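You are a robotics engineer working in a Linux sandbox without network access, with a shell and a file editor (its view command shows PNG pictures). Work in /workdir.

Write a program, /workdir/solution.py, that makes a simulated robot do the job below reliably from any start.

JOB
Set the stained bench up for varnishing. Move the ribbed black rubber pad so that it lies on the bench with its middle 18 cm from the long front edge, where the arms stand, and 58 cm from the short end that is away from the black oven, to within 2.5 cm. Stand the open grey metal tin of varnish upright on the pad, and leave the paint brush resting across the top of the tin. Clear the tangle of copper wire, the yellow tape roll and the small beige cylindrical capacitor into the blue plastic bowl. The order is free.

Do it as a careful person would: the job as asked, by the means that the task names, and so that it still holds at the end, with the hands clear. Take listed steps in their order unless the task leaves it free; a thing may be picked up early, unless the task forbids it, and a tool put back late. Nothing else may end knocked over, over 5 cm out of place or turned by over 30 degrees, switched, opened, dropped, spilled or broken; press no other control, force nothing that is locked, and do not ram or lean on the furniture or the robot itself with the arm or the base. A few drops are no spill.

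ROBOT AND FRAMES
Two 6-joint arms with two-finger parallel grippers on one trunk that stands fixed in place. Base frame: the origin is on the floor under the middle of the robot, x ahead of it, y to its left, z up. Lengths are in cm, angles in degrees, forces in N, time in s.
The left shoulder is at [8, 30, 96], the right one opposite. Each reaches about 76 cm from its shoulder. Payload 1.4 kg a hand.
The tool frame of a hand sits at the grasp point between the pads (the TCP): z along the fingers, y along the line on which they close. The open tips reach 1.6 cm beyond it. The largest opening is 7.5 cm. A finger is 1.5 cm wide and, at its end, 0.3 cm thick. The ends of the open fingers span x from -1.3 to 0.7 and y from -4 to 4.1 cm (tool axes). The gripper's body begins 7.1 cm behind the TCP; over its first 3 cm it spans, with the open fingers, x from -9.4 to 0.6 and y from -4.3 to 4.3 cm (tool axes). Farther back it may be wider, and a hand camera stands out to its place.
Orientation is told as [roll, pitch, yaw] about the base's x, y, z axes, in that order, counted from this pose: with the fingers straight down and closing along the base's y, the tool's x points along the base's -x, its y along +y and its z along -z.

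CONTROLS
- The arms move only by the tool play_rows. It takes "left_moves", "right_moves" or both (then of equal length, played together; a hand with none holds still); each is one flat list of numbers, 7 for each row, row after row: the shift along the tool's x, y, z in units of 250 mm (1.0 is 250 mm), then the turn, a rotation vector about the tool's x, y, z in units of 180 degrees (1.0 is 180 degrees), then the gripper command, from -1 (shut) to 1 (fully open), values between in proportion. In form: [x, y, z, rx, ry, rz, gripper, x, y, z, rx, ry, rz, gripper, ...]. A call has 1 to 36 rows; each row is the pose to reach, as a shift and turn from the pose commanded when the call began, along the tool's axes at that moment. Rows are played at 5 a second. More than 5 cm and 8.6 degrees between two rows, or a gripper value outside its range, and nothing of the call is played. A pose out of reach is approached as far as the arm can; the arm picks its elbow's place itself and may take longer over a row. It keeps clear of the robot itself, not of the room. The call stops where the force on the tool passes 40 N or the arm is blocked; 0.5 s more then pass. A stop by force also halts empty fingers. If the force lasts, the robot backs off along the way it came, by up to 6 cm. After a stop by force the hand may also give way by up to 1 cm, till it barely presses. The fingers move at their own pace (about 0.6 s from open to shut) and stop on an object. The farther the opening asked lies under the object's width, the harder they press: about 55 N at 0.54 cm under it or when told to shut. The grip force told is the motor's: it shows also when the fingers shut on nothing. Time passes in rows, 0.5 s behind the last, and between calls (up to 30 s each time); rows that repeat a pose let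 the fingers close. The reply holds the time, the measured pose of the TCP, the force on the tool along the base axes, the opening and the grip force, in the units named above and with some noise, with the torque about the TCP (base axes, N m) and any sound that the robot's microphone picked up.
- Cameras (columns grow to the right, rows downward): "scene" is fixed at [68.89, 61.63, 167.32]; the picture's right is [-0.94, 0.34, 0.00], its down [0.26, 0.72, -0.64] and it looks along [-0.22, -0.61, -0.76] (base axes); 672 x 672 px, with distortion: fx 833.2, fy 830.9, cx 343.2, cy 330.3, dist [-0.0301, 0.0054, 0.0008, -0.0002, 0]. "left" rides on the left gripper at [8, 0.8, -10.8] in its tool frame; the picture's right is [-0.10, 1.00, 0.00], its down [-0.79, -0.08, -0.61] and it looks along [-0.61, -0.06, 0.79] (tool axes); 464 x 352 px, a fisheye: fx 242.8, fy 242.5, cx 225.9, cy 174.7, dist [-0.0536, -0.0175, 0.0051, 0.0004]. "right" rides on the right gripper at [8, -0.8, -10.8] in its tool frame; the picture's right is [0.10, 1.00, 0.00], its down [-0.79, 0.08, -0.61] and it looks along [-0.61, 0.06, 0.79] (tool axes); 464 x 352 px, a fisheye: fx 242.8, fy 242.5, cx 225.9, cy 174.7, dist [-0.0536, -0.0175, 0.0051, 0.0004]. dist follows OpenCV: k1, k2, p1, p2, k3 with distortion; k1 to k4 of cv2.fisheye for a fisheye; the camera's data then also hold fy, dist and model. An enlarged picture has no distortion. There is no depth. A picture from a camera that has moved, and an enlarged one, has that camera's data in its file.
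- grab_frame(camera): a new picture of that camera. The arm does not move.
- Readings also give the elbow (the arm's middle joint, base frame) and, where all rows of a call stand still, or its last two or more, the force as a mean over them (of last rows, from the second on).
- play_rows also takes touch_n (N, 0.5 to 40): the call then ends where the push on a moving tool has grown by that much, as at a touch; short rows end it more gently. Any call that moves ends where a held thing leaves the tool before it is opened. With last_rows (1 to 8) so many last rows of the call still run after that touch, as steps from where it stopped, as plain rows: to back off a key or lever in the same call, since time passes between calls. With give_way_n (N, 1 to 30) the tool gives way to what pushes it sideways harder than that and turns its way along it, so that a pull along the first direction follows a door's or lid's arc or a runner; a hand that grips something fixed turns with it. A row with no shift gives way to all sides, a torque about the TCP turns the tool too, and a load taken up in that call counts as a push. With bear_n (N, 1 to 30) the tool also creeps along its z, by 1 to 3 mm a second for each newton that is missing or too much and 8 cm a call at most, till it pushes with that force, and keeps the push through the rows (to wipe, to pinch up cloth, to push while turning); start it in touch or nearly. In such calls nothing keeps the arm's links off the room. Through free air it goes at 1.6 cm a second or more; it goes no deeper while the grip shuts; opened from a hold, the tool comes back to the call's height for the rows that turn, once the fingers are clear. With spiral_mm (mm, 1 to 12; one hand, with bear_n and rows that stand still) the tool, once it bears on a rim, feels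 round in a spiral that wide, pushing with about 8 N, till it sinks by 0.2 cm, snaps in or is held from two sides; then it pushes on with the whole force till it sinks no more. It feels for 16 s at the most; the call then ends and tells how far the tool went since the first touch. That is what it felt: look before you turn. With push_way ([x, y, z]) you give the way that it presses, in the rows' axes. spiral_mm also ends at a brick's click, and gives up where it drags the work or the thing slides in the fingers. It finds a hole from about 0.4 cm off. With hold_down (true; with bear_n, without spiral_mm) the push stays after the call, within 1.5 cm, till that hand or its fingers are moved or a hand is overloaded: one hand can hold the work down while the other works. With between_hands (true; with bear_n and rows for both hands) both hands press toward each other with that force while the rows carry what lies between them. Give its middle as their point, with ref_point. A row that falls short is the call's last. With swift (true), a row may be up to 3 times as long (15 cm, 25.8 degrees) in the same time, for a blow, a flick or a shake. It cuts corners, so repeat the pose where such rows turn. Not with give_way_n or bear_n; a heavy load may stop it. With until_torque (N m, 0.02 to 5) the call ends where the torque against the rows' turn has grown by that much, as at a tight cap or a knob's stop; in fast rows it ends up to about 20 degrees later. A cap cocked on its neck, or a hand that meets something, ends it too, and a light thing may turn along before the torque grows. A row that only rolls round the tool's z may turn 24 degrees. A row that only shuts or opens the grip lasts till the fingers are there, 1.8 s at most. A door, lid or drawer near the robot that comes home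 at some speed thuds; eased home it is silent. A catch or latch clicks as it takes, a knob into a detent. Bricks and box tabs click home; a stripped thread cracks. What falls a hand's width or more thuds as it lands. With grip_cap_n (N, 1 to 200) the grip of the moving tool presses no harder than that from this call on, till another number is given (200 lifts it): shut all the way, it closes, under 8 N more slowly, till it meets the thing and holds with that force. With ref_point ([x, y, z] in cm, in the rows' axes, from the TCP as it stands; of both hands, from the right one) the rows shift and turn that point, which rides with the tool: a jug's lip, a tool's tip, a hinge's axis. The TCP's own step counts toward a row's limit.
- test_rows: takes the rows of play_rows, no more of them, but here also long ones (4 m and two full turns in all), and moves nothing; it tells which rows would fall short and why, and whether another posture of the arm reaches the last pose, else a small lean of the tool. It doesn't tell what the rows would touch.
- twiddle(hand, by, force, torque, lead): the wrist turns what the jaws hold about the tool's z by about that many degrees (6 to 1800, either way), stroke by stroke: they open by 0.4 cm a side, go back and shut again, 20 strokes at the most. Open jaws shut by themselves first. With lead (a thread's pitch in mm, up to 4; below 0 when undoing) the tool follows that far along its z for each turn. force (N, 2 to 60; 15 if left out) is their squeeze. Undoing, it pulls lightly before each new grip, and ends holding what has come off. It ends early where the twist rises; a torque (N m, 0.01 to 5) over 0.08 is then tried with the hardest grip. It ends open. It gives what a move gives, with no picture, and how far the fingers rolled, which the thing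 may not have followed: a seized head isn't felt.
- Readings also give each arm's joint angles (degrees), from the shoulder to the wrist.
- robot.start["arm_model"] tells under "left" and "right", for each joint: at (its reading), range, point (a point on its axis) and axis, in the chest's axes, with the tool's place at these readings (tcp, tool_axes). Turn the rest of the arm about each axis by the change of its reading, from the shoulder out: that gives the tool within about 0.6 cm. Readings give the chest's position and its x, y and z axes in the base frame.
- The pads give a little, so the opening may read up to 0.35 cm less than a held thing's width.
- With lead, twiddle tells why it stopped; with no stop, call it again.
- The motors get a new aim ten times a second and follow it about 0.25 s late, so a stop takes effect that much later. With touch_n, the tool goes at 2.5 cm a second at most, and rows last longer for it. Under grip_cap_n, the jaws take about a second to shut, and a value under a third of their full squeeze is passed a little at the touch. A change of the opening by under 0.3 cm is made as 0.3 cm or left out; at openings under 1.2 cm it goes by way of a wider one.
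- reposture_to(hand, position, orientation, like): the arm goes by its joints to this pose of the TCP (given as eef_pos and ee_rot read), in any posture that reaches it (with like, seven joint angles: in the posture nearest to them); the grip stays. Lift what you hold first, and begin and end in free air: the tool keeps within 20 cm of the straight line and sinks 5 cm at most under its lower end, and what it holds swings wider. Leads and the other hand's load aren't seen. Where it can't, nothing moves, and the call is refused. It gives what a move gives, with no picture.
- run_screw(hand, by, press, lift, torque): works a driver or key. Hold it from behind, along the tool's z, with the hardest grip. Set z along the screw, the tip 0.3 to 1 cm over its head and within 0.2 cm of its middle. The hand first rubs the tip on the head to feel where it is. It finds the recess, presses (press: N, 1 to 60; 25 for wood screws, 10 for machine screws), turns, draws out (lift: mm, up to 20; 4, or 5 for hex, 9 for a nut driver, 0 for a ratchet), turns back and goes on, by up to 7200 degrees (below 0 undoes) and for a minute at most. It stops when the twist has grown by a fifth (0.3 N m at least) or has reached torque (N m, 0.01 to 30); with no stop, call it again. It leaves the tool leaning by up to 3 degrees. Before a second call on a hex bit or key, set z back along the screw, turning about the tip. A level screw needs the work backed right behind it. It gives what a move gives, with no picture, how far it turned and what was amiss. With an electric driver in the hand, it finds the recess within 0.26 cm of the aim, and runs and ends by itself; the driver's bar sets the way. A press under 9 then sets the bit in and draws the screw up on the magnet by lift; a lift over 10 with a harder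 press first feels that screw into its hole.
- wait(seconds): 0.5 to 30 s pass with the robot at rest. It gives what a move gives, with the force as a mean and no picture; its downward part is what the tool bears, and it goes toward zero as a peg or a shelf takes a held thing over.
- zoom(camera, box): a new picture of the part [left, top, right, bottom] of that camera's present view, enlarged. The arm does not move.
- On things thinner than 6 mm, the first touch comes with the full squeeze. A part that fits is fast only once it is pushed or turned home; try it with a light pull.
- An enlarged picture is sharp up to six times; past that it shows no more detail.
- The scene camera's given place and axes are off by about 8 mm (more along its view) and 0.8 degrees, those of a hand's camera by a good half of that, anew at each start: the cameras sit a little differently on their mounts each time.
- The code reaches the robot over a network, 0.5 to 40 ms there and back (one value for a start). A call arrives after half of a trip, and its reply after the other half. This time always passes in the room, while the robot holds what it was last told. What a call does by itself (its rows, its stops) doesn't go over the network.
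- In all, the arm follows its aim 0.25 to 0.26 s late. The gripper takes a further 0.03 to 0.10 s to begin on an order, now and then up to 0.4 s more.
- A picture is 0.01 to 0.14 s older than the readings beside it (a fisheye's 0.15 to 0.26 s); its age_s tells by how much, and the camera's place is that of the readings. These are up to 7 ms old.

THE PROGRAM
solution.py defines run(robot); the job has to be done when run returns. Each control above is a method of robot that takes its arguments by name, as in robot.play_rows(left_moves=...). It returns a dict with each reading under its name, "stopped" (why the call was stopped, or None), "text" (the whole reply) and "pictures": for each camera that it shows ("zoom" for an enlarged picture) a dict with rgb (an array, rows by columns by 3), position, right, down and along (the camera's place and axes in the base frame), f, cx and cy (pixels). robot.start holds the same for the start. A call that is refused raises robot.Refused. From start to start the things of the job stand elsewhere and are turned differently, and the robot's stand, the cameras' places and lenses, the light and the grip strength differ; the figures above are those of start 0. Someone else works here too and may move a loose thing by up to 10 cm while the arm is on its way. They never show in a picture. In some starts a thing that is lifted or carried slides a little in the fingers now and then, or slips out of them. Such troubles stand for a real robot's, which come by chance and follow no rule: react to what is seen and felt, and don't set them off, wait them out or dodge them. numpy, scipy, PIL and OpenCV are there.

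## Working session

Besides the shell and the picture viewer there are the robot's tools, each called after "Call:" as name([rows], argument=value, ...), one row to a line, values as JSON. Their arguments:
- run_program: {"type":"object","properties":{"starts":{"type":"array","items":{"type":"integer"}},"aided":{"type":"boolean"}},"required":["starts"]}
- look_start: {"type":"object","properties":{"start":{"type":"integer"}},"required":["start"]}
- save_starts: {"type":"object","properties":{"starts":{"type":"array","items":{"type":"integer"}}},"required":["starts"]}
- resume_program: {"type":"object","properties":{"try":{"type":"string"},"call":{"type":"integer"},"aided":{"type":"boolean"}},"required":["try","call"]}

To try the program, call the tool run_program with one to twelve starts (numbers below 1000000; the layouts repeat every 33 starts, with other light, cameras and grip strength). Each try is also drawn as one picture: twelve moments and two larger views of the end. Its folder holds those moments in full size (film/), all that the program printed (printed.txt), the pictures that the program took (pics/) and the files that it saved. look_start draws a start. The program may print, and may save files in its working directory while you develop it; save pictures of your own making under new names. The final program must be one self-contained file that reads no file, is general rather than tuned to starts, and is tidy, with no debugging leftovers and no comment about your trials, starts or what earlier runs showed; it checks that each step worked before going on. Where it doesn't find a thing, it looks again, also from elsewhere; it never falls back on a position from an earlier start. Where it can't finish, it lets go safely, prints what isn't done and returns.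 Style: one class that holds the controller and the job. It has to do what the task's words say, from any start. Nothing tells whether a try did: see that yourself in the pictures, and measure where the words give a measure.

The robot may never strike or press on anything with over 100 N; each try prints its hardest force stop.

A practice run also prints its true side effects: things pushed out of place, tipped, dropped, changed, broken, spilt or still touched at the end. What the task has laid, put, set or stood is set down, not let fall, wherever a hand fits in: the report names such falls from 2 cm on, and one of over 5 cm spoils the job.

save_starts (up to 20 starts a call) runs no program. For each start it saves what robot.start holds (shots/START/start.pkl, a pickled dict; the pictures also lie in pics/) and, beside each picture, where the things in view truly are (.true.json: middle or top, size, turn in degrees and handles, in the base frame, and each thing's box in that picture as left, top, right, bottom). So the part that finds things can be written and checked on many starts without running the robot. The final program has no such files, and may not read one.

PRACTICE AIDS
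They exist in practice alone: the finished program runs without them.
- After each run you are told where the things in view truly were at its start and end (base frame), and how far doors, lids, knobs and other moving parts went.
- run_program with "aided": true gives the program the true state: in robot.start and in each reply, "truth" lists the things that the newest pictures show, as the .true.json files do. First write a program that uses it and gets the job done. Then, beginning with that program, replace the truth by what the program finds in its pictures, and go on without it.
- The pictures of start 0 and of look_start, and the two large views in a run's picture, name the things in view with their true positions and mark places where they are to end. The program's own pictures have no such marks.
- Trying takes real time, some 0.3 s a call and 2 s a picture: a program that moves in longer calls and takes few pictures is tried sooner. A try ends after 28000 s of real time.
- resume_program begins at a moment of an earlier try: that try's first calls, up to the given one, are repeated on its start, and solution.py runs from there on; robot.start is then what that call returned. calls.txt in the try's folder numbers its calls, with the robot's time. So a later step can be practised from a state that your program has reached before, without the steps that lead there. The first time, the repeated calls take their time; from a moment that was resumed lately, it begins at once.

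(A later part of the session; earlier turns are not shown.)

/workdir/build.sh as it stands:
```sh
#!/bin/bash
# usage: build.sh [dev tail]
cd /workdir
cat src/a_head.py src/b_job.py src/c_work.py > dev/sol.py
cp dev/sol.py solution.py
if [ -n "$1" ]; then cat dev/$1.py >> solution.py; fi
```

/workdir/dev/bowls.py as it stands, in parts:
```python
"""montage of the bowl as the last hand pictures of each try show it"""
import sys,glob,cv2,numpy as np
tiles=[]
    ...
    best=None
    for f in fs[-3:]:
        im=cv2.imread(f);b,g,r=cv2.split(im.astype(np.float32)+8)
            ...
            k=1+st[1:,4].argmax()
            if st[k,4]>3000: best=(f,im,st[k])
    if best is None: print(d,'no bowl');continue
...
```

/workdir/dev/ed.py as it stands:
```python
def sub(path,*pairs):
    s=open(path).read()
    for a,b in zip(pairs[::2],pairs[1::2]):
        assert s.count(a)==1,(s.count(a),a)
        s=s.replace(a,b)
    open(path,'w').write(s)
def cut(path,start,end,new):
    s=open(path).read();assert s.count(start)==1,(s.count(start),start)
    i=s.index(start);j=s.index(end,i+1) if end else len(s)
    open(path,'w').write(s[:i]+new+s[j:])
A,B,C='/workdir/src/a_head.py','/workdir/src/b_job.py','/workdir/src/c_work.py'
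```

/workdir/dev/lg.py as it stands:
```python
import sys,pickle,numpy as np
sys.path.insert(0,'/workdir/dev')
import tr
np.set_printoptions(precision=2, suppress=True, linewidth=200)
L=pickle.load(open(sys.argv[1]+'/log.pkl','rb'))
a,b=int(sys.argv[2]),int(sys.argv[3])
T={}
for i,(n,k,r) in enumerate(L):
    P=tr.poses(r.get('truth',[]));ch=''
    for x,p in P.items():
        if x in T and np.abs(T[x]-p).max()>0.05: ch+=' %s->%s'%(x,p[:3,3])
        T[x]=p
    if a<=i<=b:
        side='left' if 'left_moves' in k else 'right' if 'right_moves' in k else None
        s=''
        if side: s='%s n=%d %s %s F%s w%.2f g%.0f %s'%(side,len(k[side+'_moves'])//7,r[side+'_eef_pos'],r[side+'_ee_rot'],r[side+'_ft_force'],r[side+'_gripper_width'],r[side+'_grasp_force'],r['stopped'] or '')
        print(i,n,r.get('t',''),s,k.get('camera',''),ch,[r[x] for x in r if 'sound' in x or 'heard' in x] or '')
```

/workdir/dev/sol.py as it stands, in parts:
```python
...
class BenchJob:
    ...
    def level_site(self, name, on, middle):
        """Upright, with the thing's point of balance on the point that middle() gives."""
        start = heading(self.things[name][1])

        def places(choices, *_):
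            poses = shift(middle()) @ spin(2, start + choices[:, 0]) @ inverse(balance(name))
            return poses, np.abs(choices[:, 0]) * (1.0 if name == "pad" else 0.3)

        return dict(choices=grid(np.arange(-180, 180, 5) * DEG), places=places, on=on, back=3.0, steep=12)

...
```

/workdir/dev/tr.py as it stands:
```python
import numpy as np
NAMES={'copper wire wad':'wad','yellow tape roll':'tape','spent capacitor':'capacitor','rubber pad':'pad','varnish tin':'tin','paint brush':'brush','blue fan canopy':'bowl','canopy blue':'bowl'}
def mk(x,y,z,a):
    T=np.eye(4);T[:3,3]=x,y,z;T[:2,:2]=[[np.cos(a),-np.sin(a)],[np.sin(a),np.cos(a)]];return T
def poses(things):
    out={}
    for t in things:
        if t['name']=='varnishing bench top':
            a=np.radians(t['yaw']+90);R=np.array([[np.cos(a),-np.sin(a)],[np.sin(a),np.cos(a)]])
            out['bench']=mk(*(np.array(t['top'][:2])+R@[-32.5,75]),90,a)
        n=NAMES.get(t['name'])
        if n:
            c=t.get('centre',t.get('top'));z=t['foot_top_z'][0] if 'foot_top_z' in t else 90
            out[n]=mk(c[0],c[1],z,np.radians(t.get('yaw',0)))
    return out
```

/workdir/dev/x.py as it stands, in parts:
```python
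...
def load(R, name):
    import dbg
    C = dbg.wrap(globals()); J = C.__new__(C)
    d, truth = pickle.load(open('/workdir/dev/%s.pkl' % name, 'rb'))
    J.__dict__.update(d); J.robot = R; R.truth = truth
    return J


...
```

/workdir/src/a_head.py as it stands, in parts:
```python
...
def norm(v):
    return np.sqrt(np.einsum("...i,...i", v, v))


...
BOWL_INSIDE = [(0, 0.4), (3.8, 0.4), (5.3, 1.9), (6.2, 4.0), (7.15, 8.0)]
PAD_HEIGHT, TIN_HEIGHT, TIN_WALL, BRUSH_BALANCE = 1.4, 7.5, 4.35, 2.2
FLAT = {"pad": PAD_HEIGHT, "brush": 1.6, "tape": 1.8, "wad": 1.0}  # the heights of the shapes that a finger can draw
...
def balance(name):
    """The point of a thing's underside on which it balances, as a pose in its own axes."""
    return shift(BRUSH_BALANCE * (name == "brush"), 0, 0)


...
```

View /tmp/bowls038.png

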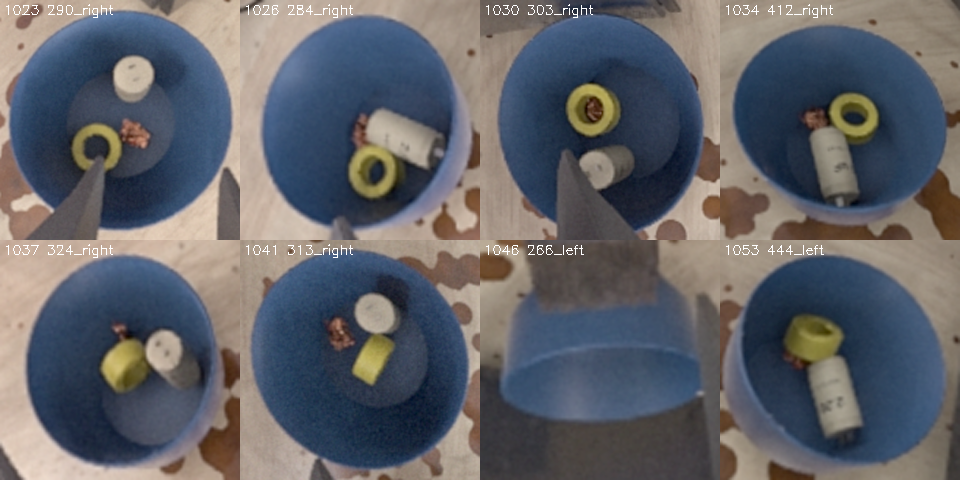

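```bash
cd /workdir && python3 - <<'E'
s=open('dev/bowls.py').read()
s=s.replace("for f in fs[-3:]:","for f in fs:\n        J=json.load(open(f[:-3]+'json'))\n        if J['along'][2]>-0.7 or J['position'][2]<108: continue").replace("import sys,","import json,sys,")
open('dev/bowls.py','w').write(s)
E
cat runs/038_start1023/pics/290_right.json | head -c 600; echo; python3 dev/bowls.py /tmp/b.png 038_start1046; cat dev/t47.py; python3 dev/lg.py runs/038_start1023 231 241 | cut -c1-200; python3 dev/t47.py 038_start1023 236 237 238 239 240 2>&1 | cut -c1-260;  grep -B8 -A3 "Setback" runs/038_start1046/out.txt | cut -c1-250
```

```text
{"position": [47.4, -23.64, 119.35], "right": [-0.6809, -0.7257, 0.0988], "down": [-0.7078, 0.6867, 0.1656], "along": [-0.188, 0.0428, -0.9813], "f": 242.8, "cx": 225.9, "cy": 174.7, "fy": 242.5, "dist": [-0.0536, -0.0175, 0.0051, 0.0004], "model": "fisheye", "age_s": 0.177}
import sys,pickle,numpy as np
sys.path.insert(0,'/workdir/dev')
from sol import *
np.set_printoptions(precision=1,suppress=True,linewidth=200)
L=pickle.load(open('/workdir/runs/'+sys.argv[1]+'/log.pkl','rb'))
def rd(r,side):
    T=shift(r[side+'_eef_pos']);T[:3,:3]=Rotation.from_euler('xyz',r[side+'_ee_rot'],degrees=True).as_matrix()*[-1,1,-1];return T
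cmd={s:rd(L[0][2],s) for s in SIDES};want=[int(x) for x in sys.argv[2:]]
for i,(n,k,r) in enumerate(L):
    for side in SIDES:
        if side+'_moves' in k:
            rows=np.reshape(k[side+'_moves'],(-1,7));P=cmd[side]@nudge(np.eye(4),rows[:,:6]*np.repeat([25,np.pi],3))
            if i in want:
                q,sp=solve(side,P)
                for j in range(max(0,len(P)-8),len(P)): print(j+1,P[j,:3,3],q[j]/DEG,'%.2f'%sp[j])
                print(r['text']);print('model q of reading',solve(side,rd(r,side))[0]/DEG,solve(side,rd(r,side))[1])
            cmd[side]=rd(r,side) if r['stopped'] or any('out of reach' in x for x in r) else P[-1]
231 play_rows 383.6 left n=7 [53.96, 1.07, 102.26] [0.3, -43.0, -27.3] F[1.5, -1.7, 0.7] w5.05 g54    
232 play_rows 384.4 left n=1 [53.97, 1.02, 102.21] [0.3, -43.0, -27.3] F[-11.1, 7.8, -7.0] w5.05 g54    
233 play_rows 385.2 left n=1 [54.09, 0.78, 102.36] [-0.4, -43.4, -26.6] F[-7.0, 3.7, -4.9] w5.05 g54    
234 play_rows 387.3 left n=8 [54.5, 0.53, 101.57] [-0.6, -44.8, -26.4] F[6.3, -3.8, 5.2] w5.05 g54    
235 play_rows 388.0 left n=1 [54.45, 0.52, 101.56] [-0.6, -45.1, -26.4] F[7.9, -6.0, 5.8] w5.05 g54    
236 play_rows 388.7 left n=1 [54.24, 0.6, 101.4] [-0.7, -44.5, -26.3] F[3.0, -1.7, 3.4] w5.05 g54    
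237 play_rows 389.4 left n=1 [54.25, 0.64, 101.35] [-0.7, -44.2, -26.2] F[-8.2, 5.1, -1.8] w5.05 g54    
238 play_rows 391.2 left n=4 [54.46, 0.61, 101.6] [-0.7, -44.9, -26.2] F[-0.1, 0.0, 0.1] w5.55 g0    
239 play_rows 392.6 left n=4 [54.44, 0.59, 101.6] [-0.7, -44.9, -26.2] F[-1.4, -0.2, -1.3] w6.65 g0    
240 play_rows 395.3 left n=11 [51.3, 2.26, 104.58] [-0.3, -43.9, -26.6] F[-0.4, 0.4, -2.8] w6.65 g0    
241 wait 396.3    
1 [53.5  1.  99.6] [-32.1  38.5  56.1  44.7  -3.3  -4.4] 3.48
t: 388.7
left_eef_pos: [54.24, 0.6, 101.4]
left_ee_rot: [-0.7, -44.5, -26.3]
left_ft_force: [3.0, -1.7, 3.4]
left_ft_torque: [0.02, 0.05, -0.01]
left_gripper_width: 5.05
left_grasp_force: 53.9
left_joint angles: [32.0, 37.4, 0.0, 55.7, 42.5, 93.4, 4.1]
left_elbow: [21.3, 20.42, 117.0]
right_eef_pos: [6.03, -49.08, 108.05]
right_ee_rot: [-0.3, -29.6, -90.1]
right_ft_force: [0.3, -0.1, 0.3]
right_ft_torque: [0.05, 0.03, -0.03]
right_gripper_width: 5.24
right_grasp_force: 0.0
right_joint angles: [-89.6, -29.6, 0.0, 104.6, 75.5, 90.5, 0.5]
right_elbow: [5.9, -18.89, 118.89]
left joints allow a turn about the tool's z of: [120.0, -110.0]
chest position: [0.02, 0.0, 96.0]
chest axes: [[1.0, 0.0, 0.0], [0.0, 1.0, 0.0], [0.0, 0.0, 1.0]]
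model q of reading [-32.   37.5  55.6  42.6  -3.3  -4.1] 3.3944315672986107
1 [53.4  1.2 99.1] [-32.   39.   55.8  45.6  -3.4  -4.2] 3.44
t: 389.4
left_eef_pos: [54.25, 0.64, 101.35]
left_ee_rot: [-0.7, -44.2, -26.2]
left_ft_force: [-8.2, 5.1, -1.8]
left_ft_torque: [-0.01, -0.19, 0.03]
left_gripper_width: 5.05
left_grasp_force: 53.7
left_joint angles: [32.0, 37.7, 0.0, 55.3, 42.9, 93.3, 4.1]
left_elbow: [21.4, 20.4, 116.9]
right_eef_pos: [6.03, -49.08, 108.05]
right_ee_rot: [-0.3, -29.6, -90.1]
right_ft_force: [0.6, -0.2, -0.2]
right_ft_torque: [0.03, 0.01, -0.04]
right_gripper_width: 5.24
right_grasp_force: 0.0
right_joint angles: [-89.5, -29.6, 0.0, 104.6, 75.5, 90.5, 0.5]
right_elbow: [5.9, -18.89, 118.89]
left joints allow a turn about the tool's z of: [120.0, -110.0]
chest position: [0.02, 0.0, 96.0]
chest axes: [[1.0, 0.0, 0.0], [0.0, 1.0, 0.0], [0.0, 0.0, 1.0]]
model q of reading [-32.   37.8  55.   43.1  -3.3  -4.1] 3.3029824561280208
1 [53.4  1.2 99.1] [-32.   39.   55.8  45.6  -3.4  -4.2] 3.44
2 [53.4  1.2 99.1] [-32.   39.   55.8  45.6  -3.4  -4.2] 3.44
3 [53.4  1.2 99.1] [-32.   39.   55.8  45.6  -3.4  -4.2] 3.44
4 [53.4  1.2 99.1] [-32.   39.   55.8  45.6  -3.4  -4.2] 3.44
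t: 391.2
left_eef_pos: [54.46, 0.61, 101.6]
left_ee_rot: [-0.7, -44.9, -26.2]
left_ft_force: [-0.1, 0.0, 0.1]
left_mean force: [0.06, -0.23, -0.14]
left_ft_torque: [-0.01, 0.01, -0.01]
left_gripper_width: 5.55
left_grasp_force: 0.1
left_joint angles: [31.9, 37.6, 0.0, 55.2, 42.4, 93.4, 4.1]
left_elbow: [21.4, 20.4, 116.9]
left hand out of reach, approached as far as the arm can: row 1 (row 1: the arm can't take that pose from this posture; short by 0.0 cm and 5.0 degrees)
right_eef_pos: [6.03, -49.09, 108.05]
right_ee_rot: [-0.3, -29.6, -90.1]
right_ft_force: [-0.4, 0.8, 0.9]
right_mean force: [0.34, 0.37, 0.02]
right_ft_torque: [0.01, 0.03, -0.02]
right_gripper_width: 5.24
right_grasp_force: 0.0
right_joint angles: [-89.5, -29.6, 0.0, 104.6, 75.5, 90.5, 0.5]
right_elbow: [5.9, -18.89, 118.89]
left joints allow a turn about the tool's z of: [120.0, -110.0]
chest position: [0.02, 0.0, 96.0]
chest axes: [[1.0, 0.0, 0.0], [0.0, 1.0, 0.0], [0.0, 0.0, 1.0]]
model q of reading [-31.9  37.7  55.   42.5  -3.3  -4. ] 3.3035676141301806
1 [ 54.5   0.6 101.6] [-31.9  37.7  55.   42.5  -3.3  -4. ] 3.30
2 [ 54.5   0.6 101.6] [-31.9  37.7  55.   42.5  -3.3  -4. ] 3.30
3 [ 54.5   0.6 101.6] [-31.9  37.7  55.   42.5  -3.3  -4. ] 3.30
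4 [ 54.5   0.6 101.6] [-31.9  37.7  55.   42.5  -3.3  -4. ] 3.30
t: 392.6
left_eef_pos: [54.44, 0.59, 101.6]
left_ee_rot: [-0.7, -44.9, -26.2]
left_ft_force: [-1.4, -0.2, -1.3]
left_mean force: [-1.0, 0.79, -0.8]
left_ft_torque: [-0.01, 0.0, 0.03]
left_gripper_width: 6.65
left_grasp_force: 0.0
left_joint angles: [31.9, 37.6, 0.0, 55.2, 42.4, 93.4, 4.1]
left_elbow: [21.4, 20.4, 116.9]
right_eef_pos: [6.03, -49.09, 108.05]
right_ee_rot: [-0.3, -29.6, -90.1]
right_ft_force: [0.0, -0.2, -0.6]
right_mean force: [0.38, 0.43, 0.19]
right_ft_torque: [0.04, 0.02, -0.01]
right_gripper_width: 5.24
right_grasp_force: 0.1
right_joint angles: [-89.5, -29.6, 0.0, 104.6, 75.5, 90.5, 0.5]
right_elbow: [5.9, -18.89, 118.89]
left joints allow a turn about the tool's z of: [120.0, -110.0]
chest position: [0.02, 0.0, 96.0]
chest axes: [[1.0, 0.0, 0.0], [0.0, 1.0, 0.0], [0.0, 0.0, 1.0]]
model q of reading [-31.9  37.6  55.   42.5  -3.3  -4.1] 3.308816163211276
4 [ 53.8   0.9 103.5] [-32.   36.7  52.1  46.3  -3.4  -4.1] 2.87
5 [ 53.5   1.1 104.4] [-32.   36.4  50.4  48.3  -3.4  -4.1] 2.62
6 [ 53.2   1.2 105.3] [-32.1  36.2  48.5  50.4  -3.5  -4.2] 2.36
7 [ 52.9   1.4 106.3] [-32.1  36.2  46.3  52.7  -3.5  -4.2] 2.07
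8 [ 52.5   1.5 107.2] [-32.2  36.3  43.8  55.   -3.5  -4.2] 1.77
9 [ 52.4   1.6 107.7] [-32.2  36.5  42.5  56.3  -3.5  -4.3] 1.61
10 [ 52.3   1.7 108. ] [-32.2  36.6  41.4  57.2  -3.6  -4.3] 1.50
11 [ 52.2   1.7 108.1] [-32.2  36.6  41.   57.6  -3.6  -4.3] 1.45
t: 395.3
left_eef_pos: [51.3, 2.26, 104.58]
left_ee_rot: [-0.3, -43.9, -26.6]
left_ft_force: [-0.4, 0.4, -2.8]
left_ft_torque: [-0.01, -0.05, -0.01]
left_gripper_width: 6.65
left_grasp_force: 0.0
left_joint angles: [32.3, 30.0, 0.0, 59.8, 46.5, 93.6, 4.1]
left_elbow: [18.81, 21.9, 118.91]
right_eef_pos: [6.03, -49.09, 108.05]
right_ee_rot: [-0.3, -29.6, -90.1]
right_ft_force: [-0.3, -0.1, 0.1]
right_ft_torque: [0.08, -0.01, -0.03]
right_gripper_width: 5.24
right_grasp_force: 0.1
right_joint angles: [-89.5, -29.6, 0.0, 104.6, 75.5, 90.5, 0.5]
right_elbow: [5.9, -18.89, 118.89]
left joints allow a turn about the tool's z of: [120.0, -110.0]
chest position: [0.02, 0.0, 96.0]
chest axes: [[1.0, 0.0, 0.0], [0.0, 1.0, 0.0], [0.0, 0.0, 1.0]]
model q of reading [-32.3  30.1  59.6  46.5  -3.6  -4.1] 4.080979344399353
     settle [-0.08  0.04 -0.13] -> [-0.08  0.04 -0.13] 0.4 deg 0 trim [ 0.01  0.22 -0.8 ] F [0.7, -0.3, 1.3] w 7.51
     settle [-0.08 -0.06 -0.19] -> [-0.08 -0.05 -0.09] 0.1 deg 1 trim [-0.05  0.17 -0.97] F [-1.3, -1.7, 2.1] w 7.51
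     settle [0.46 0.12 1.51] -> [-0.11 -0.08  0.36] 0.5 deg 2 trim [0.5  0.27 1.24] F [5.3, 2.7, -0.8] w 5.41
#130 look left cam [49. 47. 97.] 60  err [-0.68  0.18  0.07] [ 1.74  1.56 -1.86]
#130 fit_held 0 [0. 0. 0.] [0. 0. 0.]
#130 place 1.0 [49.95 39.03 90.72] lean 43 tilt 0 low 90.4 room 2.3
#135 look left cam [38. 29. 98.] 82  err [-0.62  0.3   0.29] [ 2.04  1.21 -1.75]
#136 fit_held 0 [0. 0. 0.] [0. 0. 0.]
#139 Setback: the left arm stopped: stopped in row 1 (left hand): the held thing left the tool; the commanded pose is now the measured one
#143 INSPECT
#153 search pad 0.24 pad [50.33 38.31 90.  ] 0.4s
#157 look left cam [ 61.  41. 120.] 57  err [-0.29  0.35  0.65] [ 2.81 -0.1  -1.43]
```

View /tmp/b.png

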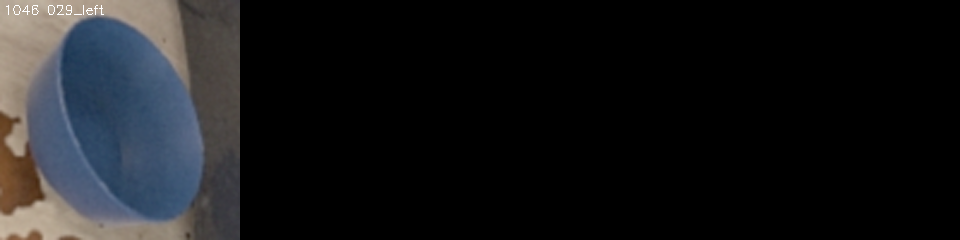

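View /workdir/runs/038_start1046/film.png

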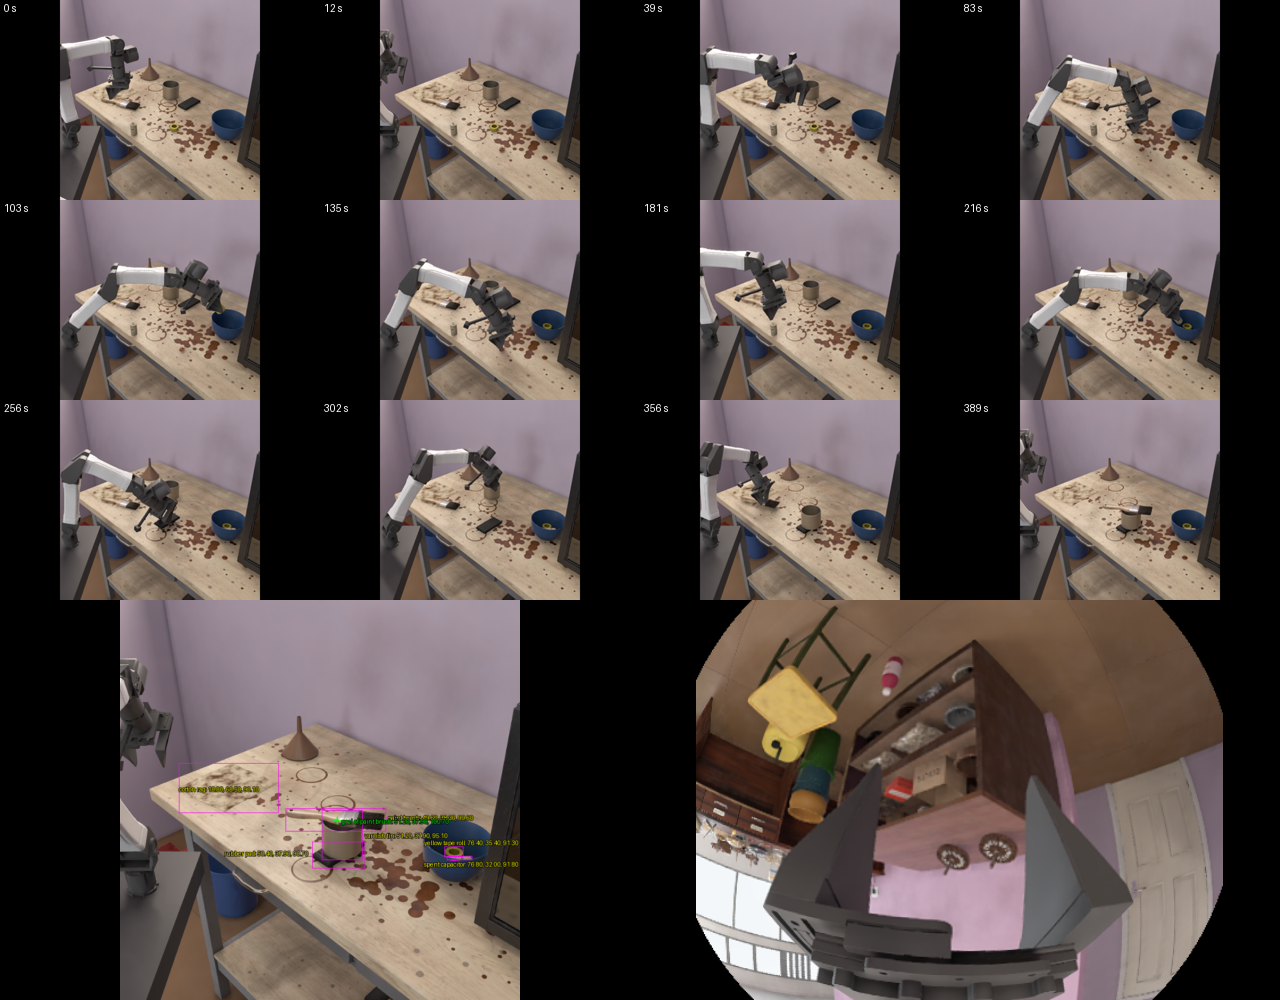

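```bash
cd /workdir && sed -i 's/st\[k,4\]>3000/st[k,4]>1500/; s/J\[.along.\]\[2\]>-0.7/J["along"][2]>-0.45/' dev/bowls.py && python3 dev/bowls.py /tmp/b.png 038_start1046 038_start1030 038_start1037
```

```text
(no output)
```

View /tmp/b.png

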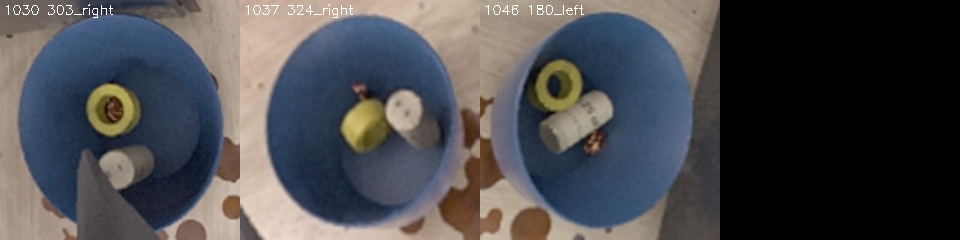

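```bash
cd /workdir && cat > dev/t53.py <<'E'
import sys,pickle,glob,numpy as np
np.set_printoptions(precision=1,suppress=True,linewidth=200)
for d in sorted(sum((glob.glob('/workdir/runs/%s*'%a) for a in sys.argv[1:]),[])):
    try: L=pickle.load(open(d+'/log.pkl','rb'))
    except Exception: continue
    T={};hist=[]
    for n,k,r in L:
        T=dict(T);T.update({t['name']:t for t in r.get('truth',[])});hist.append(T)
    for i in range(len(L)-2,1,-1):
        n,k,r=L[i]
        side=[s for s in('left','right') if s+'_moves' in k]
        if not side: continue
        s=side[0];p=L[i-1][2]
        if p.get(s+'_grasp_force',0)>30 and r[s+'_grasp_force']<10:
            q=L[i+1][2];g=lambda j,n:np.array(hist[j][n]['centre']) if n in hist[j] else np.zeros(3)
            print(d[-13:],s[0],'w%.1f'%p[s+'_gripper_width'],'dhand',np.subtract(r[s+'_eef_pos'],p[s+'_eef_pos']),'F',np.array(p[s+'_ft_force']),np.array(r[s+'_ft_force']),
              'dtin',g(i+2,'varnish tin')-g(i-8,'varnish tin'),'tilt',[hist[j].get('varnish tin',{}).get('tilt') for j in range(i-2,i+2)],'dbr',g(i+2,'paint brush')-g(i-1,'paint brush'),'off %.1f'%np.linalg.norm((g(i+2,'paint brush')-g(i+2,'varnish tin'))[:2]))
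            break
E
python3 dev/t53.py 031 032 037 2>&1 | cut -c1-200
```

```text
/031_start219 l w5.0 dhand [-0.3  0.3 -0.5] F [-6.8  5.2 -2.7] [-1.9  1.9 -0.5] dtin [0. 0. 0.] tilt [0, 0, 0, 0] dbr [ 0.   0.  -0.3] off 2.2
/031_start220 l w5.4 dhand [-0.3  0.4 -0.5] F [-3.1  2.1 -1.1] [ 3.4 -2.2  2.1] dtin [-0.2  0.1  0. ] tilt [0, 0, 0, 0] dbr [-0.3  0.   0. ] off 2.2
/031_start222 l w5.0 dhand [-0.3  0.1 -0.2] F [-3.8  0.6 -1.7] [-4.   1.5 -2.2] dtin [0. 0. 0.] tilt [0, 0, 0, 0] dbr [ 0.   0.  -0.1] off 1.6
/031_start223 l w5.3 dhand [-0.4  0.2 -0.2] F [-3.9  1.1 -1.1] [-0.4  0.3  0.1] dtin [-0.1  0.   0. ] tilt [0, 0, 0, 0] dbr [ 0.  -0.1 -0.1] off 2.0
/031_start224 l w5.0 dhand [ 0.2 -0.1  0.1] F [-5.3  3.  -1.3] [-5.5  4.1 -2.6] dtin [0.1 0.  0. ] tilt [0, 0, 0, 0] dbr [ 0.   0.  -0.2] off 1.6
/031_start226 l w5.0 dhand [-0.3  0.2 -0.2] F [0.4 0.1 0.6] [-0.6  0.6  0.5] dtin [0.  0.1 0. ] tilt [0, 0, 0, 0] dbr [ 0.1  0.  -0.2] off 2.0
/031_start227 l w5.0 dhand [-0.6  0.4 -0.6] F [ 3.4 -2.   2.8] [ 3.  -0.7  0.5] dtin [-0.2  0.   0. ] tilt [0, 0, 0, 0] dbr [ 0.   0.2 -0.2] off 2.3
/032_start203 l w5.1 dhand [ 0.   0.1 -0. ] F [5.4 0.  1.5] [ 0.7  0.5 -1. ] dtin [0. 0. 0.] tilt [0, 0, 0, 0] dbr [ 0.   0.  -0.1] off 2.0
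/032_start209 l w5.0 dhand [-0.  0.  0.] F [ 1.9 -0.5  3.9] [ 2.3 -2.3  1.2] dtin [0. 0. 0.] tilt [0, 0, 0, 0] dbr [ 0.   0.  -0.1] off 1.7
/032_start210 l w2.2 dhand [ 0.2 -0.   0.2] F [ 2.7 -2.1  1.6] [-1.4  0.7 -1.8] dtin [0. 0. 0.] tilt [0, 0, 0, 0] dbr [ 0.   0.  -1.8] off 1.6
/032_start216 r w5.0 dhand [-0.4 -0.  -0.3] F [-1.4 -0.7 -0.2] [-2.   0.2 -1. ] dtin [0. 0. 0.] tilt [0, 0, 0, 0] dbr [0. 0. 0.] off 1.6
/032_start221 l w5.0 dhand [ 0.  -0.1  0. ] F [-4.1 -2.  -0.2] [-4.7 -0.4 -0.8] dtin [0. 0. 0.] tilt [0, 0, 0, 0] dbr [0. 0. 0.] off 1.6
/032_start225 l w5.0 dhand [-0.1 -0.1 -0.1] F [ 2.6 -1.6  0.7] [-3.4  3.6 -2.1] dtin [0. 0. 0.] tilt [0, 0, 0, 0] dbr [ 0.   0.  -0.1] off 1.9
/032_start229 l w5.0 dhand [0.1 0.1 0. ] F [-6.2  1.5 -2.7] [-0.4 -0.5 -0.1] dtin [0. 0. 0.] tilt [0, 0, 0, 0] dbr [ 0.  -0.1 -0.1] off 1.7
/037_start228 l w5.0 dhand [-0.4  0.2 -0.2] F [-1.1  1.9 -0.4] [-1.1  0.9 -0.5] dtin [0. 0. 0.] tilt [0, 0, 0, 0] dbr [ 0.   0.  -0.1] off 2.0
/037_start233 l w5.0 dhand [-0.1  0.1 -0.3] F [ 3.7 -1.6  2.3] [-1.8  2.2 -0.7] dtin [0. 0. 0.] tilt [0, 0, 0, 0] dbr [ 0.   0.  -0.1] off 1.7
/037_start234 l w3.0 dhand [-0.1  0.1 -0. ] F [-1.5  1.1  0.5] [ 0.5 -0.1  1.6] dtin [0. 0. 0.] tilt [90, 90, 90, 90] dbr [ 0.  -0.1 -0.6] off 32.3
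/037_start238 r w5.0 dhand [0. 0. 0.] F [4.8 1.  3.1] [1.6 0.7 1.9] dtin [0.1 0.  0. ] tilt [0, 0, 0, 0] dbr [ 0.   0.  -0.2] off 1.7
/037_start243 l w2.2 dhand [-0.8  0.4 -0.5] F [-4.8  1.7 -2.5] [-1.8  0.4 -0.2] dtin [0. 0. 0.] tilt [0, 0, 0, 0] dbr [0.  0.1 0. ] off 1.3
/037_start248 l w5.0 dhand [-0.4  0.1 -0.5] F [-0.1  0.7  4.3] [-3.2  2.6  2.9] dtin [0. 0. 0.] tilt [0, 1, 0, 0] dbr [ 0.   0.3 -0.2] off 1.3
/037_start261 l w5.0 dhand [-0.6  0.3 -0.4] F [2.6 0.  1.6] [-0.4  1.2  0.6] dtin [0.  0.1 0. ] tilt [0, 0, 0, 0] dbr [ 0.   0.1 -0.2] off 2.3
/037_start296 l w5.0 dhand [-0.2 -0.1 -0.4] F [ 6.1 -1.   6.8] [-2.2  0.  -0.9] dtin [0. 0. 0.] tilt [0, 0, 0, 0] dbr [0. 0. 0.] off 1.5
```

```bash
cd /workdir && sed -i 's/BRUSH_BALANCE/BRUSH_SEAT/g; s/\bbalance(name)/seat(name)/g' src/*.py && python3 - <<'E'
import sys;sys.path.insert(0,'dev')
from ed import *
sub(A,'1.4, 7.5, 4.35, 2.2','1.4, 7.5, 4.35, 1.4','''    """The point of a thing's underside on which it balances, as a pose in its own axes."""''',
'''    """The point of a thing's underside that belongs over the middle of what carries it, as a pose in its own axes.
    The brush's lies towards its heavy head."""''')
sub(C,"with the thing's point of balance on the point","with the thing's seat on the point")
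E
grep -n "balance" src/*.py dev/dbg.py dev/sim.py; ./build.sh && FULL=1 OMP_NUM_THREADS=1 python3 dev/sim.py "[1,9]" | cut -c1-300; ./build.sh rec
```

```text
 1  45s wad>bow R 20° 4.1 h0.6 | tap>bow R 19° 4.3 h2.2 | cap>bow R 40° 3.9 h1.3 | pad x1>ben R 31° 1.1 | tin>pad L 48° 2.5 | bru x3>tin L 37° 2.9
 9  32s wad>bow R 20° 3.6 h0.7 | tap>bow R 25° 3.4 h2.7 | cap>bow R 19° 1.8 h0.8 | pad x3>ben R 37° 1.9 | tin>pad R 45° 1.6 | bru x3>tin R 40° 4.0
```

Call:
run_program(starts=[1024,1025,1028,1035,1040,1047,1049,1055])

```text
start 1024: the program ran to its end; ended at 434 s after 262 calls; force stops 0; side effects: none; picture: runs/039_start1024/film.png
truly, at the start (base frame, cm): copper wire wad middle [39.7, -29.7, 90.5], turned -122.0 degrees; canopy blue top [62.8, -27.5, 90.4], turned 74.0 degrees; yellow tape roll middle [40.4, -9.4, 90.9], turned -36.0 degrees; spent capacitor middle [43.1, 13.4, 92.7], turned 106.0 degrees; rubber pad middle [53.2, -3.4, 90.7], turned 180.0 degrees; varnishing bench top top [62.3, -20.0, 90.0], turned -90.0 degrees; varnish tin middle [65.5, 14.2, 93.7], turned 129.0 degrees; paint brush middle [52.6, 23.6, 90.9], turned -82.0 degrees; cotton rag middle [46.7, 40.2, 90.1], its own corners [[58.0, 31.3, 90.1], [55.8, 50.9, 90.1], [36.1, 48.8, 90.1], [38.3, 29.2, 90.1]], 100% lying open; drying oven door middle [48.8, -62.1, 114.4], turned to -0.0 degrees (shut 0.0, open 88.0); left varnishing bench drawer middle [49.6, 12.9, 77.8], slid to 0.0 (shut 0.0, open 41.5); right varnishing bench drawer middle [49.6, -52.9, 77.8], slid to 0.0 (shut 0.0, open 41.5)
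truly, at the end (base frame, cm): spent capacitor middle [62.5, -29.9, 93.1], turned 80.0 degrees; rubber pad middle [47.6, -2.7, 90.7], turned -178.0 degrees; varnishing bench top top [62.3, -20.0, 90.0], turned -90.0 degrees; varnish tin middle [47.6, -2.7, 95.1], turned 127.0 degrees; paint brush middle [47.3, -2.1, 99.6], turned -52.0 degrees
truly, parts that move: drying oven door turns from 0 (shut) to 88 (open) degrees: -0 at the start, -0 to -0 on the way, -0 at the end; left varnishing bench drawer slides from 0 (shut) to 415 (open) mm: 0 at the start, 0 to 0 on the way, 0 at the end; right varnishing bench drawer slides from 0 (shut) to 415 (open) mm: 0 at the start, 0 to 0 on the way, 0 at the end
The bench is set up for varnishing.
cpu 82 calls 263

start 1025: the program ran to its end; ended at 682 s after 441 calls; force stops 0; side effects: none; picture: runs/039_start1025/film.png
truly, at the start (base frame, cm): copper wire wad middle [52.2, -4.7, 90.5], turned 101.0 degrees; yellow tape roll middle [36.6, -10.3, 90.9], turned 175.0 degrees; spent capacitor middle [39.6, 9.5, 92.7], turned -132.0 degrees; rubber pad middle [79.5, 5.2, 90.7], turned 180.0 degrees; varnishing bench top top [67.3, -15.0, 90.0], turned -90.0 degrees; varnish tin middle [50.4, 6.0, 93.7], turned -96.0 degrees; paint brush middle [46.2, 33.3, 90.8], turned -150.0 degrees; blue fan canopy middle [47.6, -23.9, 94.0], turned 114.0 degrees; cotton rag middle [51.7, 45.2, 90.1], its own corners [[63.0, 36.3, 90.1], [60.8, 55.9, 90.1], [41.1, 53.8, 90.1], [43.3, 34.2, 90.1]], 100% lying open; left varnishing bench drawer middle [54.6, 17.9, 77.8], slid to 0.0 (shut 0.0, open 41.5); right varnishing bench drawer middle [54.6, -47.9, 77.8], slid to 0.0 (shut 0.0, open 41.5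)
truly, at the end (base frame, cm): yellow tape roll middle [50.1, -23.5, 92.0], turned -175.0 degrees; spent capacitor middle [45.2, -23.4, 93.1], turned -163.0 degrees; rubber pad middle [52.8, 2.5, 90.7], turned -172.0 degrees; varnishing bench top top [67.3, -15.0, 90.0], turned -90.0 degrees; varnish tin middle [52.2, 2.5, 95.1], turned -92.0 degrees; paint brush middle [53.2, 1.8, 99.6], turned 153.0 degrees
truly, parts that move: left varnishing bench drawer slides from 0 (shut) to 415 (open) mm: 0 at the start, 0 to 0 on the way, 0 at the end; right varnishing bench drawer slides from 0 (shut) to 415 (open) mm: 0 at the start, 0 to 0 on the way, 0 at the end; drying oven door turns from 0 (shut) to 88 (open) degrees: -0 at the start, -0 to -0 on the way, -0 at the end
#60 Setback: the right arm stopped: stopped in row 7 (right hand): the held thing left the tool; the commanded#237 Setback: the left arm stopped: row 1 (row 1: the arm can't take that pose from this posture; short by 0.0#418 Setback: the left arm stopped: row 1 (row 1: the arm can't take that pose from this posture; short by 0.0The bench is set up for varnishing.
cpu 122 calls 442

start 1028: the program ran to its end; ended at 475 s after 268 calls; force stops 0; side effects: none; picture: runs/039_start1028/film.png
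truly, at the start (base frame, cm): copper wire wad middle [42.2, 1.3, 90.5], turned -133.0 degrees; yellow tape roll middle [37.2, 10.0, 90.9], turned 4.0 degrees; spent capacitor middle [31.7, 22.8, 92.7], turned -49.0 degrees; rubber pad middle [54.6, 13.2, 90.7], turned 180.0 degrees; varnish tin middle [70.0, 25.2, 93.7], turned 22.0 degrees; paint brush middle [53.9, 45.4, 90.9], turned -40.0 degrees; drying oven door middle [48.8, -42.1, 114.4], turned to -0.0 degrees (shut 0.0, open 88.0); left varnishing bench drawer middle [49.6, 32.9, 77.8], slid to 0.0 (shut 0.0, open 41.5); drying oven timer dial middle [47.3, -69.1, 106.6], turned to 0.0 degrees (shut 0.0, open 270.0); cotton rag middle [46.7, 60.2, 90.1], its own corners [[58.0, 51.3, 90.1], [55.8, 70.9, 90.1], [36.1, 68.8, 90.1], [38.3, 49.2, 90.1]], 100% lying open; right varnishing bench drawer middle [49.6, -32.9, 77.8], slid to 0.0 (shut 0.0, open 41.5)
truly, at the end (base frame, cm): yellow tape roll middle [63.0, -1.9, 92.1], turned -1.0 degrees; spent capacitor middle [59.4, -1.3, 93.1], turned -77.0 degrees; rubber pad middle [47.9, 16.6, 90.7], turned -180.0 degrees; varnish tin middle [48.4, 16.7, 95.1], turned 24.0 degrees; paint brush middle [48.2, 16.9, 99.7], turned -41.0 degrees; drying oven door middle [48.8, -42.1, 114.4], turned to -0.0 degrees (shut 0.0, open 88.0)
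truly, parts that move: drying oven door turns from 0 (shut) to 88 (open) degrees: -0 at the start, -0 to -0 on the way, -0 at the end; left varnishing bench drawer slides from 0 (shut) to 415 (open) mm: 0 at the start, 0 to 0 on the way, 0 at the end; drying oven timer dial turns from 0 (shut) to 270 (open) degrees: 0 at the start, 0 to 0 on the way, 0 at the end; right varnishing bench drawer slides from 0 (shut) to 415 (open) mm: 0 at the start, 0 to 0 on the way, 0 at the end
The bench is set up for varnishing.
cpu 101 calls 269

start 1035: the program ran to its end; ended at 754 s after 564 calls; force stops 0; side effects: none; picture: runs/039_start1035/film.png
truly, at the start (base frame, cm): copper wire wad middle [46.1, -0.8, 90.5], turned 84.0 degrees; canopy blue top [74.3, -19.4, 90.4], turned -95.0 degrees; yellow tape roll middle [54.2, 5.5, 90.9], turned 101.0 degrees; spent capacitor middle [43.9, 4.0, 92.7], turned -5.0 degrees; rubber pad middle [79.8, 14.0, 90.7], turned 180.0 degrees; varnishing bench top top [72.3, -10.0, 90.0], turned -90.0 degrees; varnish tin middle [60.2, 23.5, 93.7], turned 17.0 degrees; paint brush middle [67.1, 35.6, 90.8], turned 10.0 degrees; left varnishing bench drawer middle [59.6, 22.9, 77.8], slid to 0.0 (shut 0.0, open 41.5); cotton rag middle [56.7, 50.2, 90.1], its own corners [[68.0, 41.3, 90.1], [65.8, 60.9, 90.1], [46.1, 58.8, 90.1], [48.3, 39.2, 90.1]], 100% lying open; right varnishing bench drawer middle [59.6, -42.9, 77.8], slid to 0.0 (shut 0.0, open 41.5); drying oven door middle [58.8, -52.1, 114.4], turned to -0.0 degrees (shut 0.0, open 88.0)
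truly, at the end (base frame, cm): copper wire wad middle [76.0, -23.1, 91.5], turned -148.0 degrees; yellow tape roll middle [75.7, -19.9, 91.3], turned 56.0 degrees; spent capacitor middle [71.9, -22.6, 91.8], turned -60.0 degrees; rubber pad middle [74.5, 19.5, 90.7], turned 168.0 degrees; varnishing bench top top [72.3, -10.0, 90.0], turned -90.0 degrees; varnish tin middle [51.5, 26.1, 93.7], turned -10.0 degrees; paint brush middle [67.1, 35.6, 90.8], turned 10.0 degrees
truly, parts that move: left varnishing bench drawer slides from 0 (shut) to 415 (open) mm: 0 at the start, 0 to 0 on the way, 0 at the end; right varnishing bench drawer slides from 0 (shut) to 415 (open) mm: 0 at the start, 0 to 0 on the way, 0 at the end; drying oven door turns from 0 (shut) to 88 (open) degrees: -0 at the start, -0 to -0 on the way, -0 at the end
Not done: the pad is not in its place.
Not done: the tin is not in its place.
Not done: the brush is not in its place.
cpu 101 calls 565

start 1040: the program ran to its end; ended at 583 s after 383 calls; force stops 1, the hardest at 40 N; side effects: none; picture: runs/039_start1040/film.png
truly, at the start (base frame, cm): copper wire wad middle [35.2, -15.6, 90.5], turned 29.0 degrees; canopy blue top [63.9, -27.8, 90.4], turned -151.0 degrees; yellow tape roll middle [53.0, -11.0, 90.9], turned 110.0 degrees; spent capacitor middle [47.6, -8.0, 92.7], turned 77.0 degrees; rubber pad middle [75.2, -6.9, 90.7], turned 180.0 degrees; varnishing bench top top [62.3, -20.0, 90.0], turned -90.0 degrees; varnish tin middle [44.9, 6.5, 93.7], turned 8.0 degrees; paint brush middle [41.8, 28.9, 90.9], turned 35.0 degrees; cotton rag middle [46.7, 40.2, 90.1], its own corners [[58.0, 31.3, 90.1], [55.8, 50.9, 90.1], [36.1, 48.8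, 90.1], [38.3, 29.2, 90.1]], 100% lying open; drying oven door middle [48.8, -62.1, 114.4], turned to -0.0 degrees (shut 0.0, open 88.0); left varnishing bench drawer middle [49.6, 12.9, 77.8], slid to 0.0 (shut 0.0, open 41.5); right varnishing bench drawer middle [49.6, -52.9, 77.8], slid to 0.0 (shut 0.0, open 41.5)
truly, at the end (base frame, cm): copper wire wad middle [61.4, -29.9, 91.5], turned 81.0 degrees; canopy blue top [63.9, -27.8, 90.4], turned -151.0 degrees; yellow tape roll middle [66.5, -27.2, 91.3], turned 77.0 degrees; rubber pad middle [48.2, -2.9, 90.7], turned -180.0 degrees; varnish tin middle [48.1, -2.8, 95.1], turned 4.0 degrees; paint brush middle [47.2, -2.3, 99.6], turned -35.0 degrees
truly, parts that move: drying oven door turns from 0 (shut) to 88 (open) degrees: -0 at the start, -0 to -0 on the way, -0 at the end; left varnishing bench drawer slides from 0 (shut) to 415 (open) mm: 0 at the start, 0 to 0 on the way, 0 at the end; right varnishing bench drawer slides from 0 (shut) to 415 (open) mm: 0 at the start, 0 to 0 on the way, 0 at the end
#67 Setback: the right arm stopped: stopped in row 1 (right hand): the held thing left the tool; the commanded#163 Setback: the right arm stopped: stopped in row 3 (right hand): the force on the tool passed its limit at #202 Setback: the fingers did not come down round the pad
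#310 Setback: no room to set the brush down
The bench is set up for varnishing.
cpu 92 calls 384

start 1047: the program did not end by itself; ended at 19014 s after 2771 calls; force stops 10, the hardest at 47 N; side effects: oven door is still touched; picture: runs/039_start1047/film.png
truly, at the start (base frame, cm): copper wire wad middle [40.3, 7.4, 90.5], turned -35.0 degrees; canopy blue top [64.2, -7.9, 90.4], turned -104.0 degrees; yellow tape roll middle [45.4, -0.2, 90.9], turned -3.0 degrees; spent capacitor middle [53.1, 20.5, 92.7], turned -88.0 degrees; rubber pad middle [71.1, 16.3, 90.7], turned 180.0 degrees; varnishing bench top top [62.3, 0.0, 90.0], turned -90.0 degrees; varnish tin middle [63.9, 28.5, 93.7], turned 154.0 degrees; paint brush middle [38.3, 43.8, 90.8], turned -13.0 degrees; drying oven door middle [48.8, -42.1, 114.4], turned to -0.0 degrees (shut 0.0, open 88.0); left varnishing bench drawer middle [49.6, 32.9, 77.8], slid to 0.0 (shut 0.0, open 41.5); drying oven timer dial middle [47.3, -69.1, 106.6], turned to 0.0 degrees (shut 0.0, open 270.0); cotton rag middle [46.7, 60.2, 90.1], its own corners [[58.0, 51.3, 90.1], [55.8, 70.9, 90.1], [36.1, 68.8, 90.1], [38.3, 49.2, 90.1]], 100% lying open; right varnishing bench drawer middle [49.6, -32.9, 77.8], slid to 0.0 (shut 0.0, open 41.5)
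truly, at the end (base frame, cm): copper wire wad middle [66.4, -6.9, 90.9], turned -169.0 degrees; canopy blue top [64.0, -8.1, 90.4], turned -103.0 degrees; yellow tape roll middle [64.6, -7.7, 92.0], turned -16.0 degrees; spent capacitor middle [53.1, 20.5, 92.7], turned -88.0 degrees; rubber pad middle [68.5, 13.6, 90.7], turned -173.0 degrees; varnishing bench top top [62.3, 0.0, 90.0], turned -90.0 degrees; varnish tin middle [63.9, 28.5, 93.7], turned 154.0 degrees; paint brush middle [38.3, 43.8, 90.8], turned -13.0 degrees; drying oven door middle [28.2, -42.1, 100.7], turned to 67.8 degrees (shut 0.0, open 88.0); drying oven temperature dial middle [47.3, -69.1, 124.0], turned to -0.0 degrees (shut 0.0, open 270.0); cotton rag middle [46.7, 60.2, 90.1], its own corners [[58.0, 51.3, 90.1], [55.8, 70.9, 90.1], [36.1, 68.8, 90.1], [38.3, 49.2, 90.1]], 100% lying open
truly, parts that move: drying oven door turns from 0 (shut) to 88 (open) degrees: -0 at the start, -0 to 68.7 on the way, 67.8 at the end; left varnishing bench drawer slides from 0 (shut) to 415 (open) mm: 0 at the start, 0 to 0 on the way, 0 at the end; drying oven timer dial turns from 0 (shut) to 270 (open) degrees: 0 at the start, 0 to 0 on the way, 0 at the end; right varnishing bench drawer slides from 0 (shut) to 415 (open) mm: 0 at the start, 0 to 0 on the way, 0 at the end; drying oven temperature dial turns from 0 (shut) to 270 (open) degrees: -0 at the start, -0 to -0 on the way, -0 at the end

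start 1049: the program ran to its end; ended at 440 s after 253 calls; force stops 0; side effects: none; picture: runs/039_start1049/film.png
truly, at the start (base frame, cm): copper wire wad middle [40.9, -26.6, 90.5], turned 62.0 degrees; canopy blue top [70.1, -25.3, 90.4], turned 156.0 degrees; yellow tape roll middle [51.8, -12.2, 90.9], turned 130.0 degrees; spent capacitor middle [51.9, -1.9, 92.7], turned -99.0 degrees; rubber pad middle [66.6, -6.6, 90.7], turned 180.0 degrees; varnishing bench top top [67.3, -25.0, 90.0], turned -90.0 degrees; varnish tin middle [67.3, 13.3, 93.7], turned 49.0 degrees; paint brush middle [55.1, 24.0, 90.9], turned 99.0 degrees; cotton rag middle [51.7, 35.2, 90.1], its own corners [[63.0, 26.3, 90.1], [60.8, 45.9, 90.1], [41.1, 43.8, 90.1], [43.3, 24.2, 90.1]], 100% lying open; right varnishing bench drawer middle [54.6, -57.9, 77.8], slid to 0.0 (shut 0.0, open 41.5); left varnishing bench drawer middle [54.6, 7.9, 77.8], slid to 0.0 (shut 0.0, open 41.5); drying oven door middle [53.8, -67.1, 114.4], turned to -0.0 degrees (shut 0.0, open 88.0)
truly, at the end (base frame, cm): copper wire wad middle [72.7, -27.4, 90.9], turned -37.0 degrees; yellow tape roll middle [69.5, -26.9, 92.2], turned -1.0 degrees; spent capacitor middle [71.6, -23.5, 91.8], turned -128.0 degrees; rubber pad middle [53.2, -7.5, 90.7], turned -178.0 degrees; varnish tin middle [53.1, -8.0, 95.1], turned 42.0 degrees; paint brush middle [53.1, -8.2, 99.7], turned 138.0 degrees
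truly, parts that move: right varnishing bench drawer slides from 0 (shut) to 415 (open) mm: 0 at the start, 0 to 0 on the way, 0 at the end; left varnishing bench drawer slides from 0 (shut) to 415 (open) mm: 0 at the start, 0 to 0 on the way, 0 at the end; drying oven door turns from 0 (shut) to 88 (open) degrees: -0 at the start, -0 to -0 on the way, -0 at the end
The bench is set up for varnishing.
cpu 81 calls 254

start 1055: the program ran to its end; ended at 521 s after 301 calls; force stops 0; side effects: none; picture: runs/039_start1055/film.png
truly, at the start (base frame, cm): copper wire wad middle [34.1, 4.1, 90.5], turned 4.0 degrees; canopy blue top [51.8, 6.3, 90.4], turned 31.0 degrees; yellow tape roll middle [37.0, 27.4, 90.9], turned 172.0 degrees; spent capacitor middle [33.1, 22.2, 92.7], turned -97.0 degrees; rubber pad middle [70.8, 12.1, 90.7], turned 180.0 degrees; varnishing bench top top [62.3, 10.0, 90.0], turned -90.0 degrees; varnish tin middle [68.3, 39.1, 93.7], turned 61.0 degrees; paint brush middle [38.7, 39.6, 90.8], turned 10.0 degrees; drying oven timer dial middle [47.3, -59.1, 106.6], turned to 0.0 degrees (shut 0.0, open 270.0); drying oven door middle [48.8, -32.1, 114.4], turned to -0.0 degrees (shut 0.0, open 88.0); blue fan canopy middle [51.8, 6.3, 94.0], turned 31.0 degrees; left varnishing bench drawer middle [49.6, 42.9, 77.8], slid to 0.0 (shut 0.0, open 41.5); right varnishing bench drawer middle [49.6, -22.9, 77.8], slid to 0.0 (shut 0.0, open 41.5)
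truly, at the end (base frame, cm): copper wire wad middle [55.1, 5.6, 90.9], turned 133.0 degrees; canopy blue top [51.8, 6.3, 90.4], turned 31.0 degrees; yellow tape roll middle [49.4, 6.0, 91.3], turned 17.0 degrees; spent capacitor middle [53.2, 9.2, 93.1], turned -89.0 degrees; rubber pad middle [48.2, 26.1, 90.7], turned 178.0 degrees; varnishing bench top top [62.3, 10.0, 90.0], turned -90.0 degrees; varnish tin middle [48.4, 26.0, 95.1], turned 61.0 degrees; paint brush middle [47.8, 25.7, 99.6], turned 11.0 degrees; drying oven timer dial middle [47.3, -59.1, 106.6], turned to 0.0 degrees (shut 0.0, open 270.0)
truly, parts that move: drying oven timer dial turns from 0 (shut) to 270 (open) degrees: 0 at the start, 0 to 0 on the way, 0 at the end; drying oven door turns from 0 (shut) to 88 (open) degrees: -0 at the start, -0 to -0 on the way, -0 at the end; left varnishing bench drawer slides from 0 (shut) to 415 (open) mm: 0 at the start, 0 to 0 on the way, 0 at the end; right varnishing bench drawer slides from 0 (shut) to 415 (open) mm: 0 at the start, 0 to 0 on the way, 0 at the end
The bench is set up for varnishing.
cpu 105 calls 302
```

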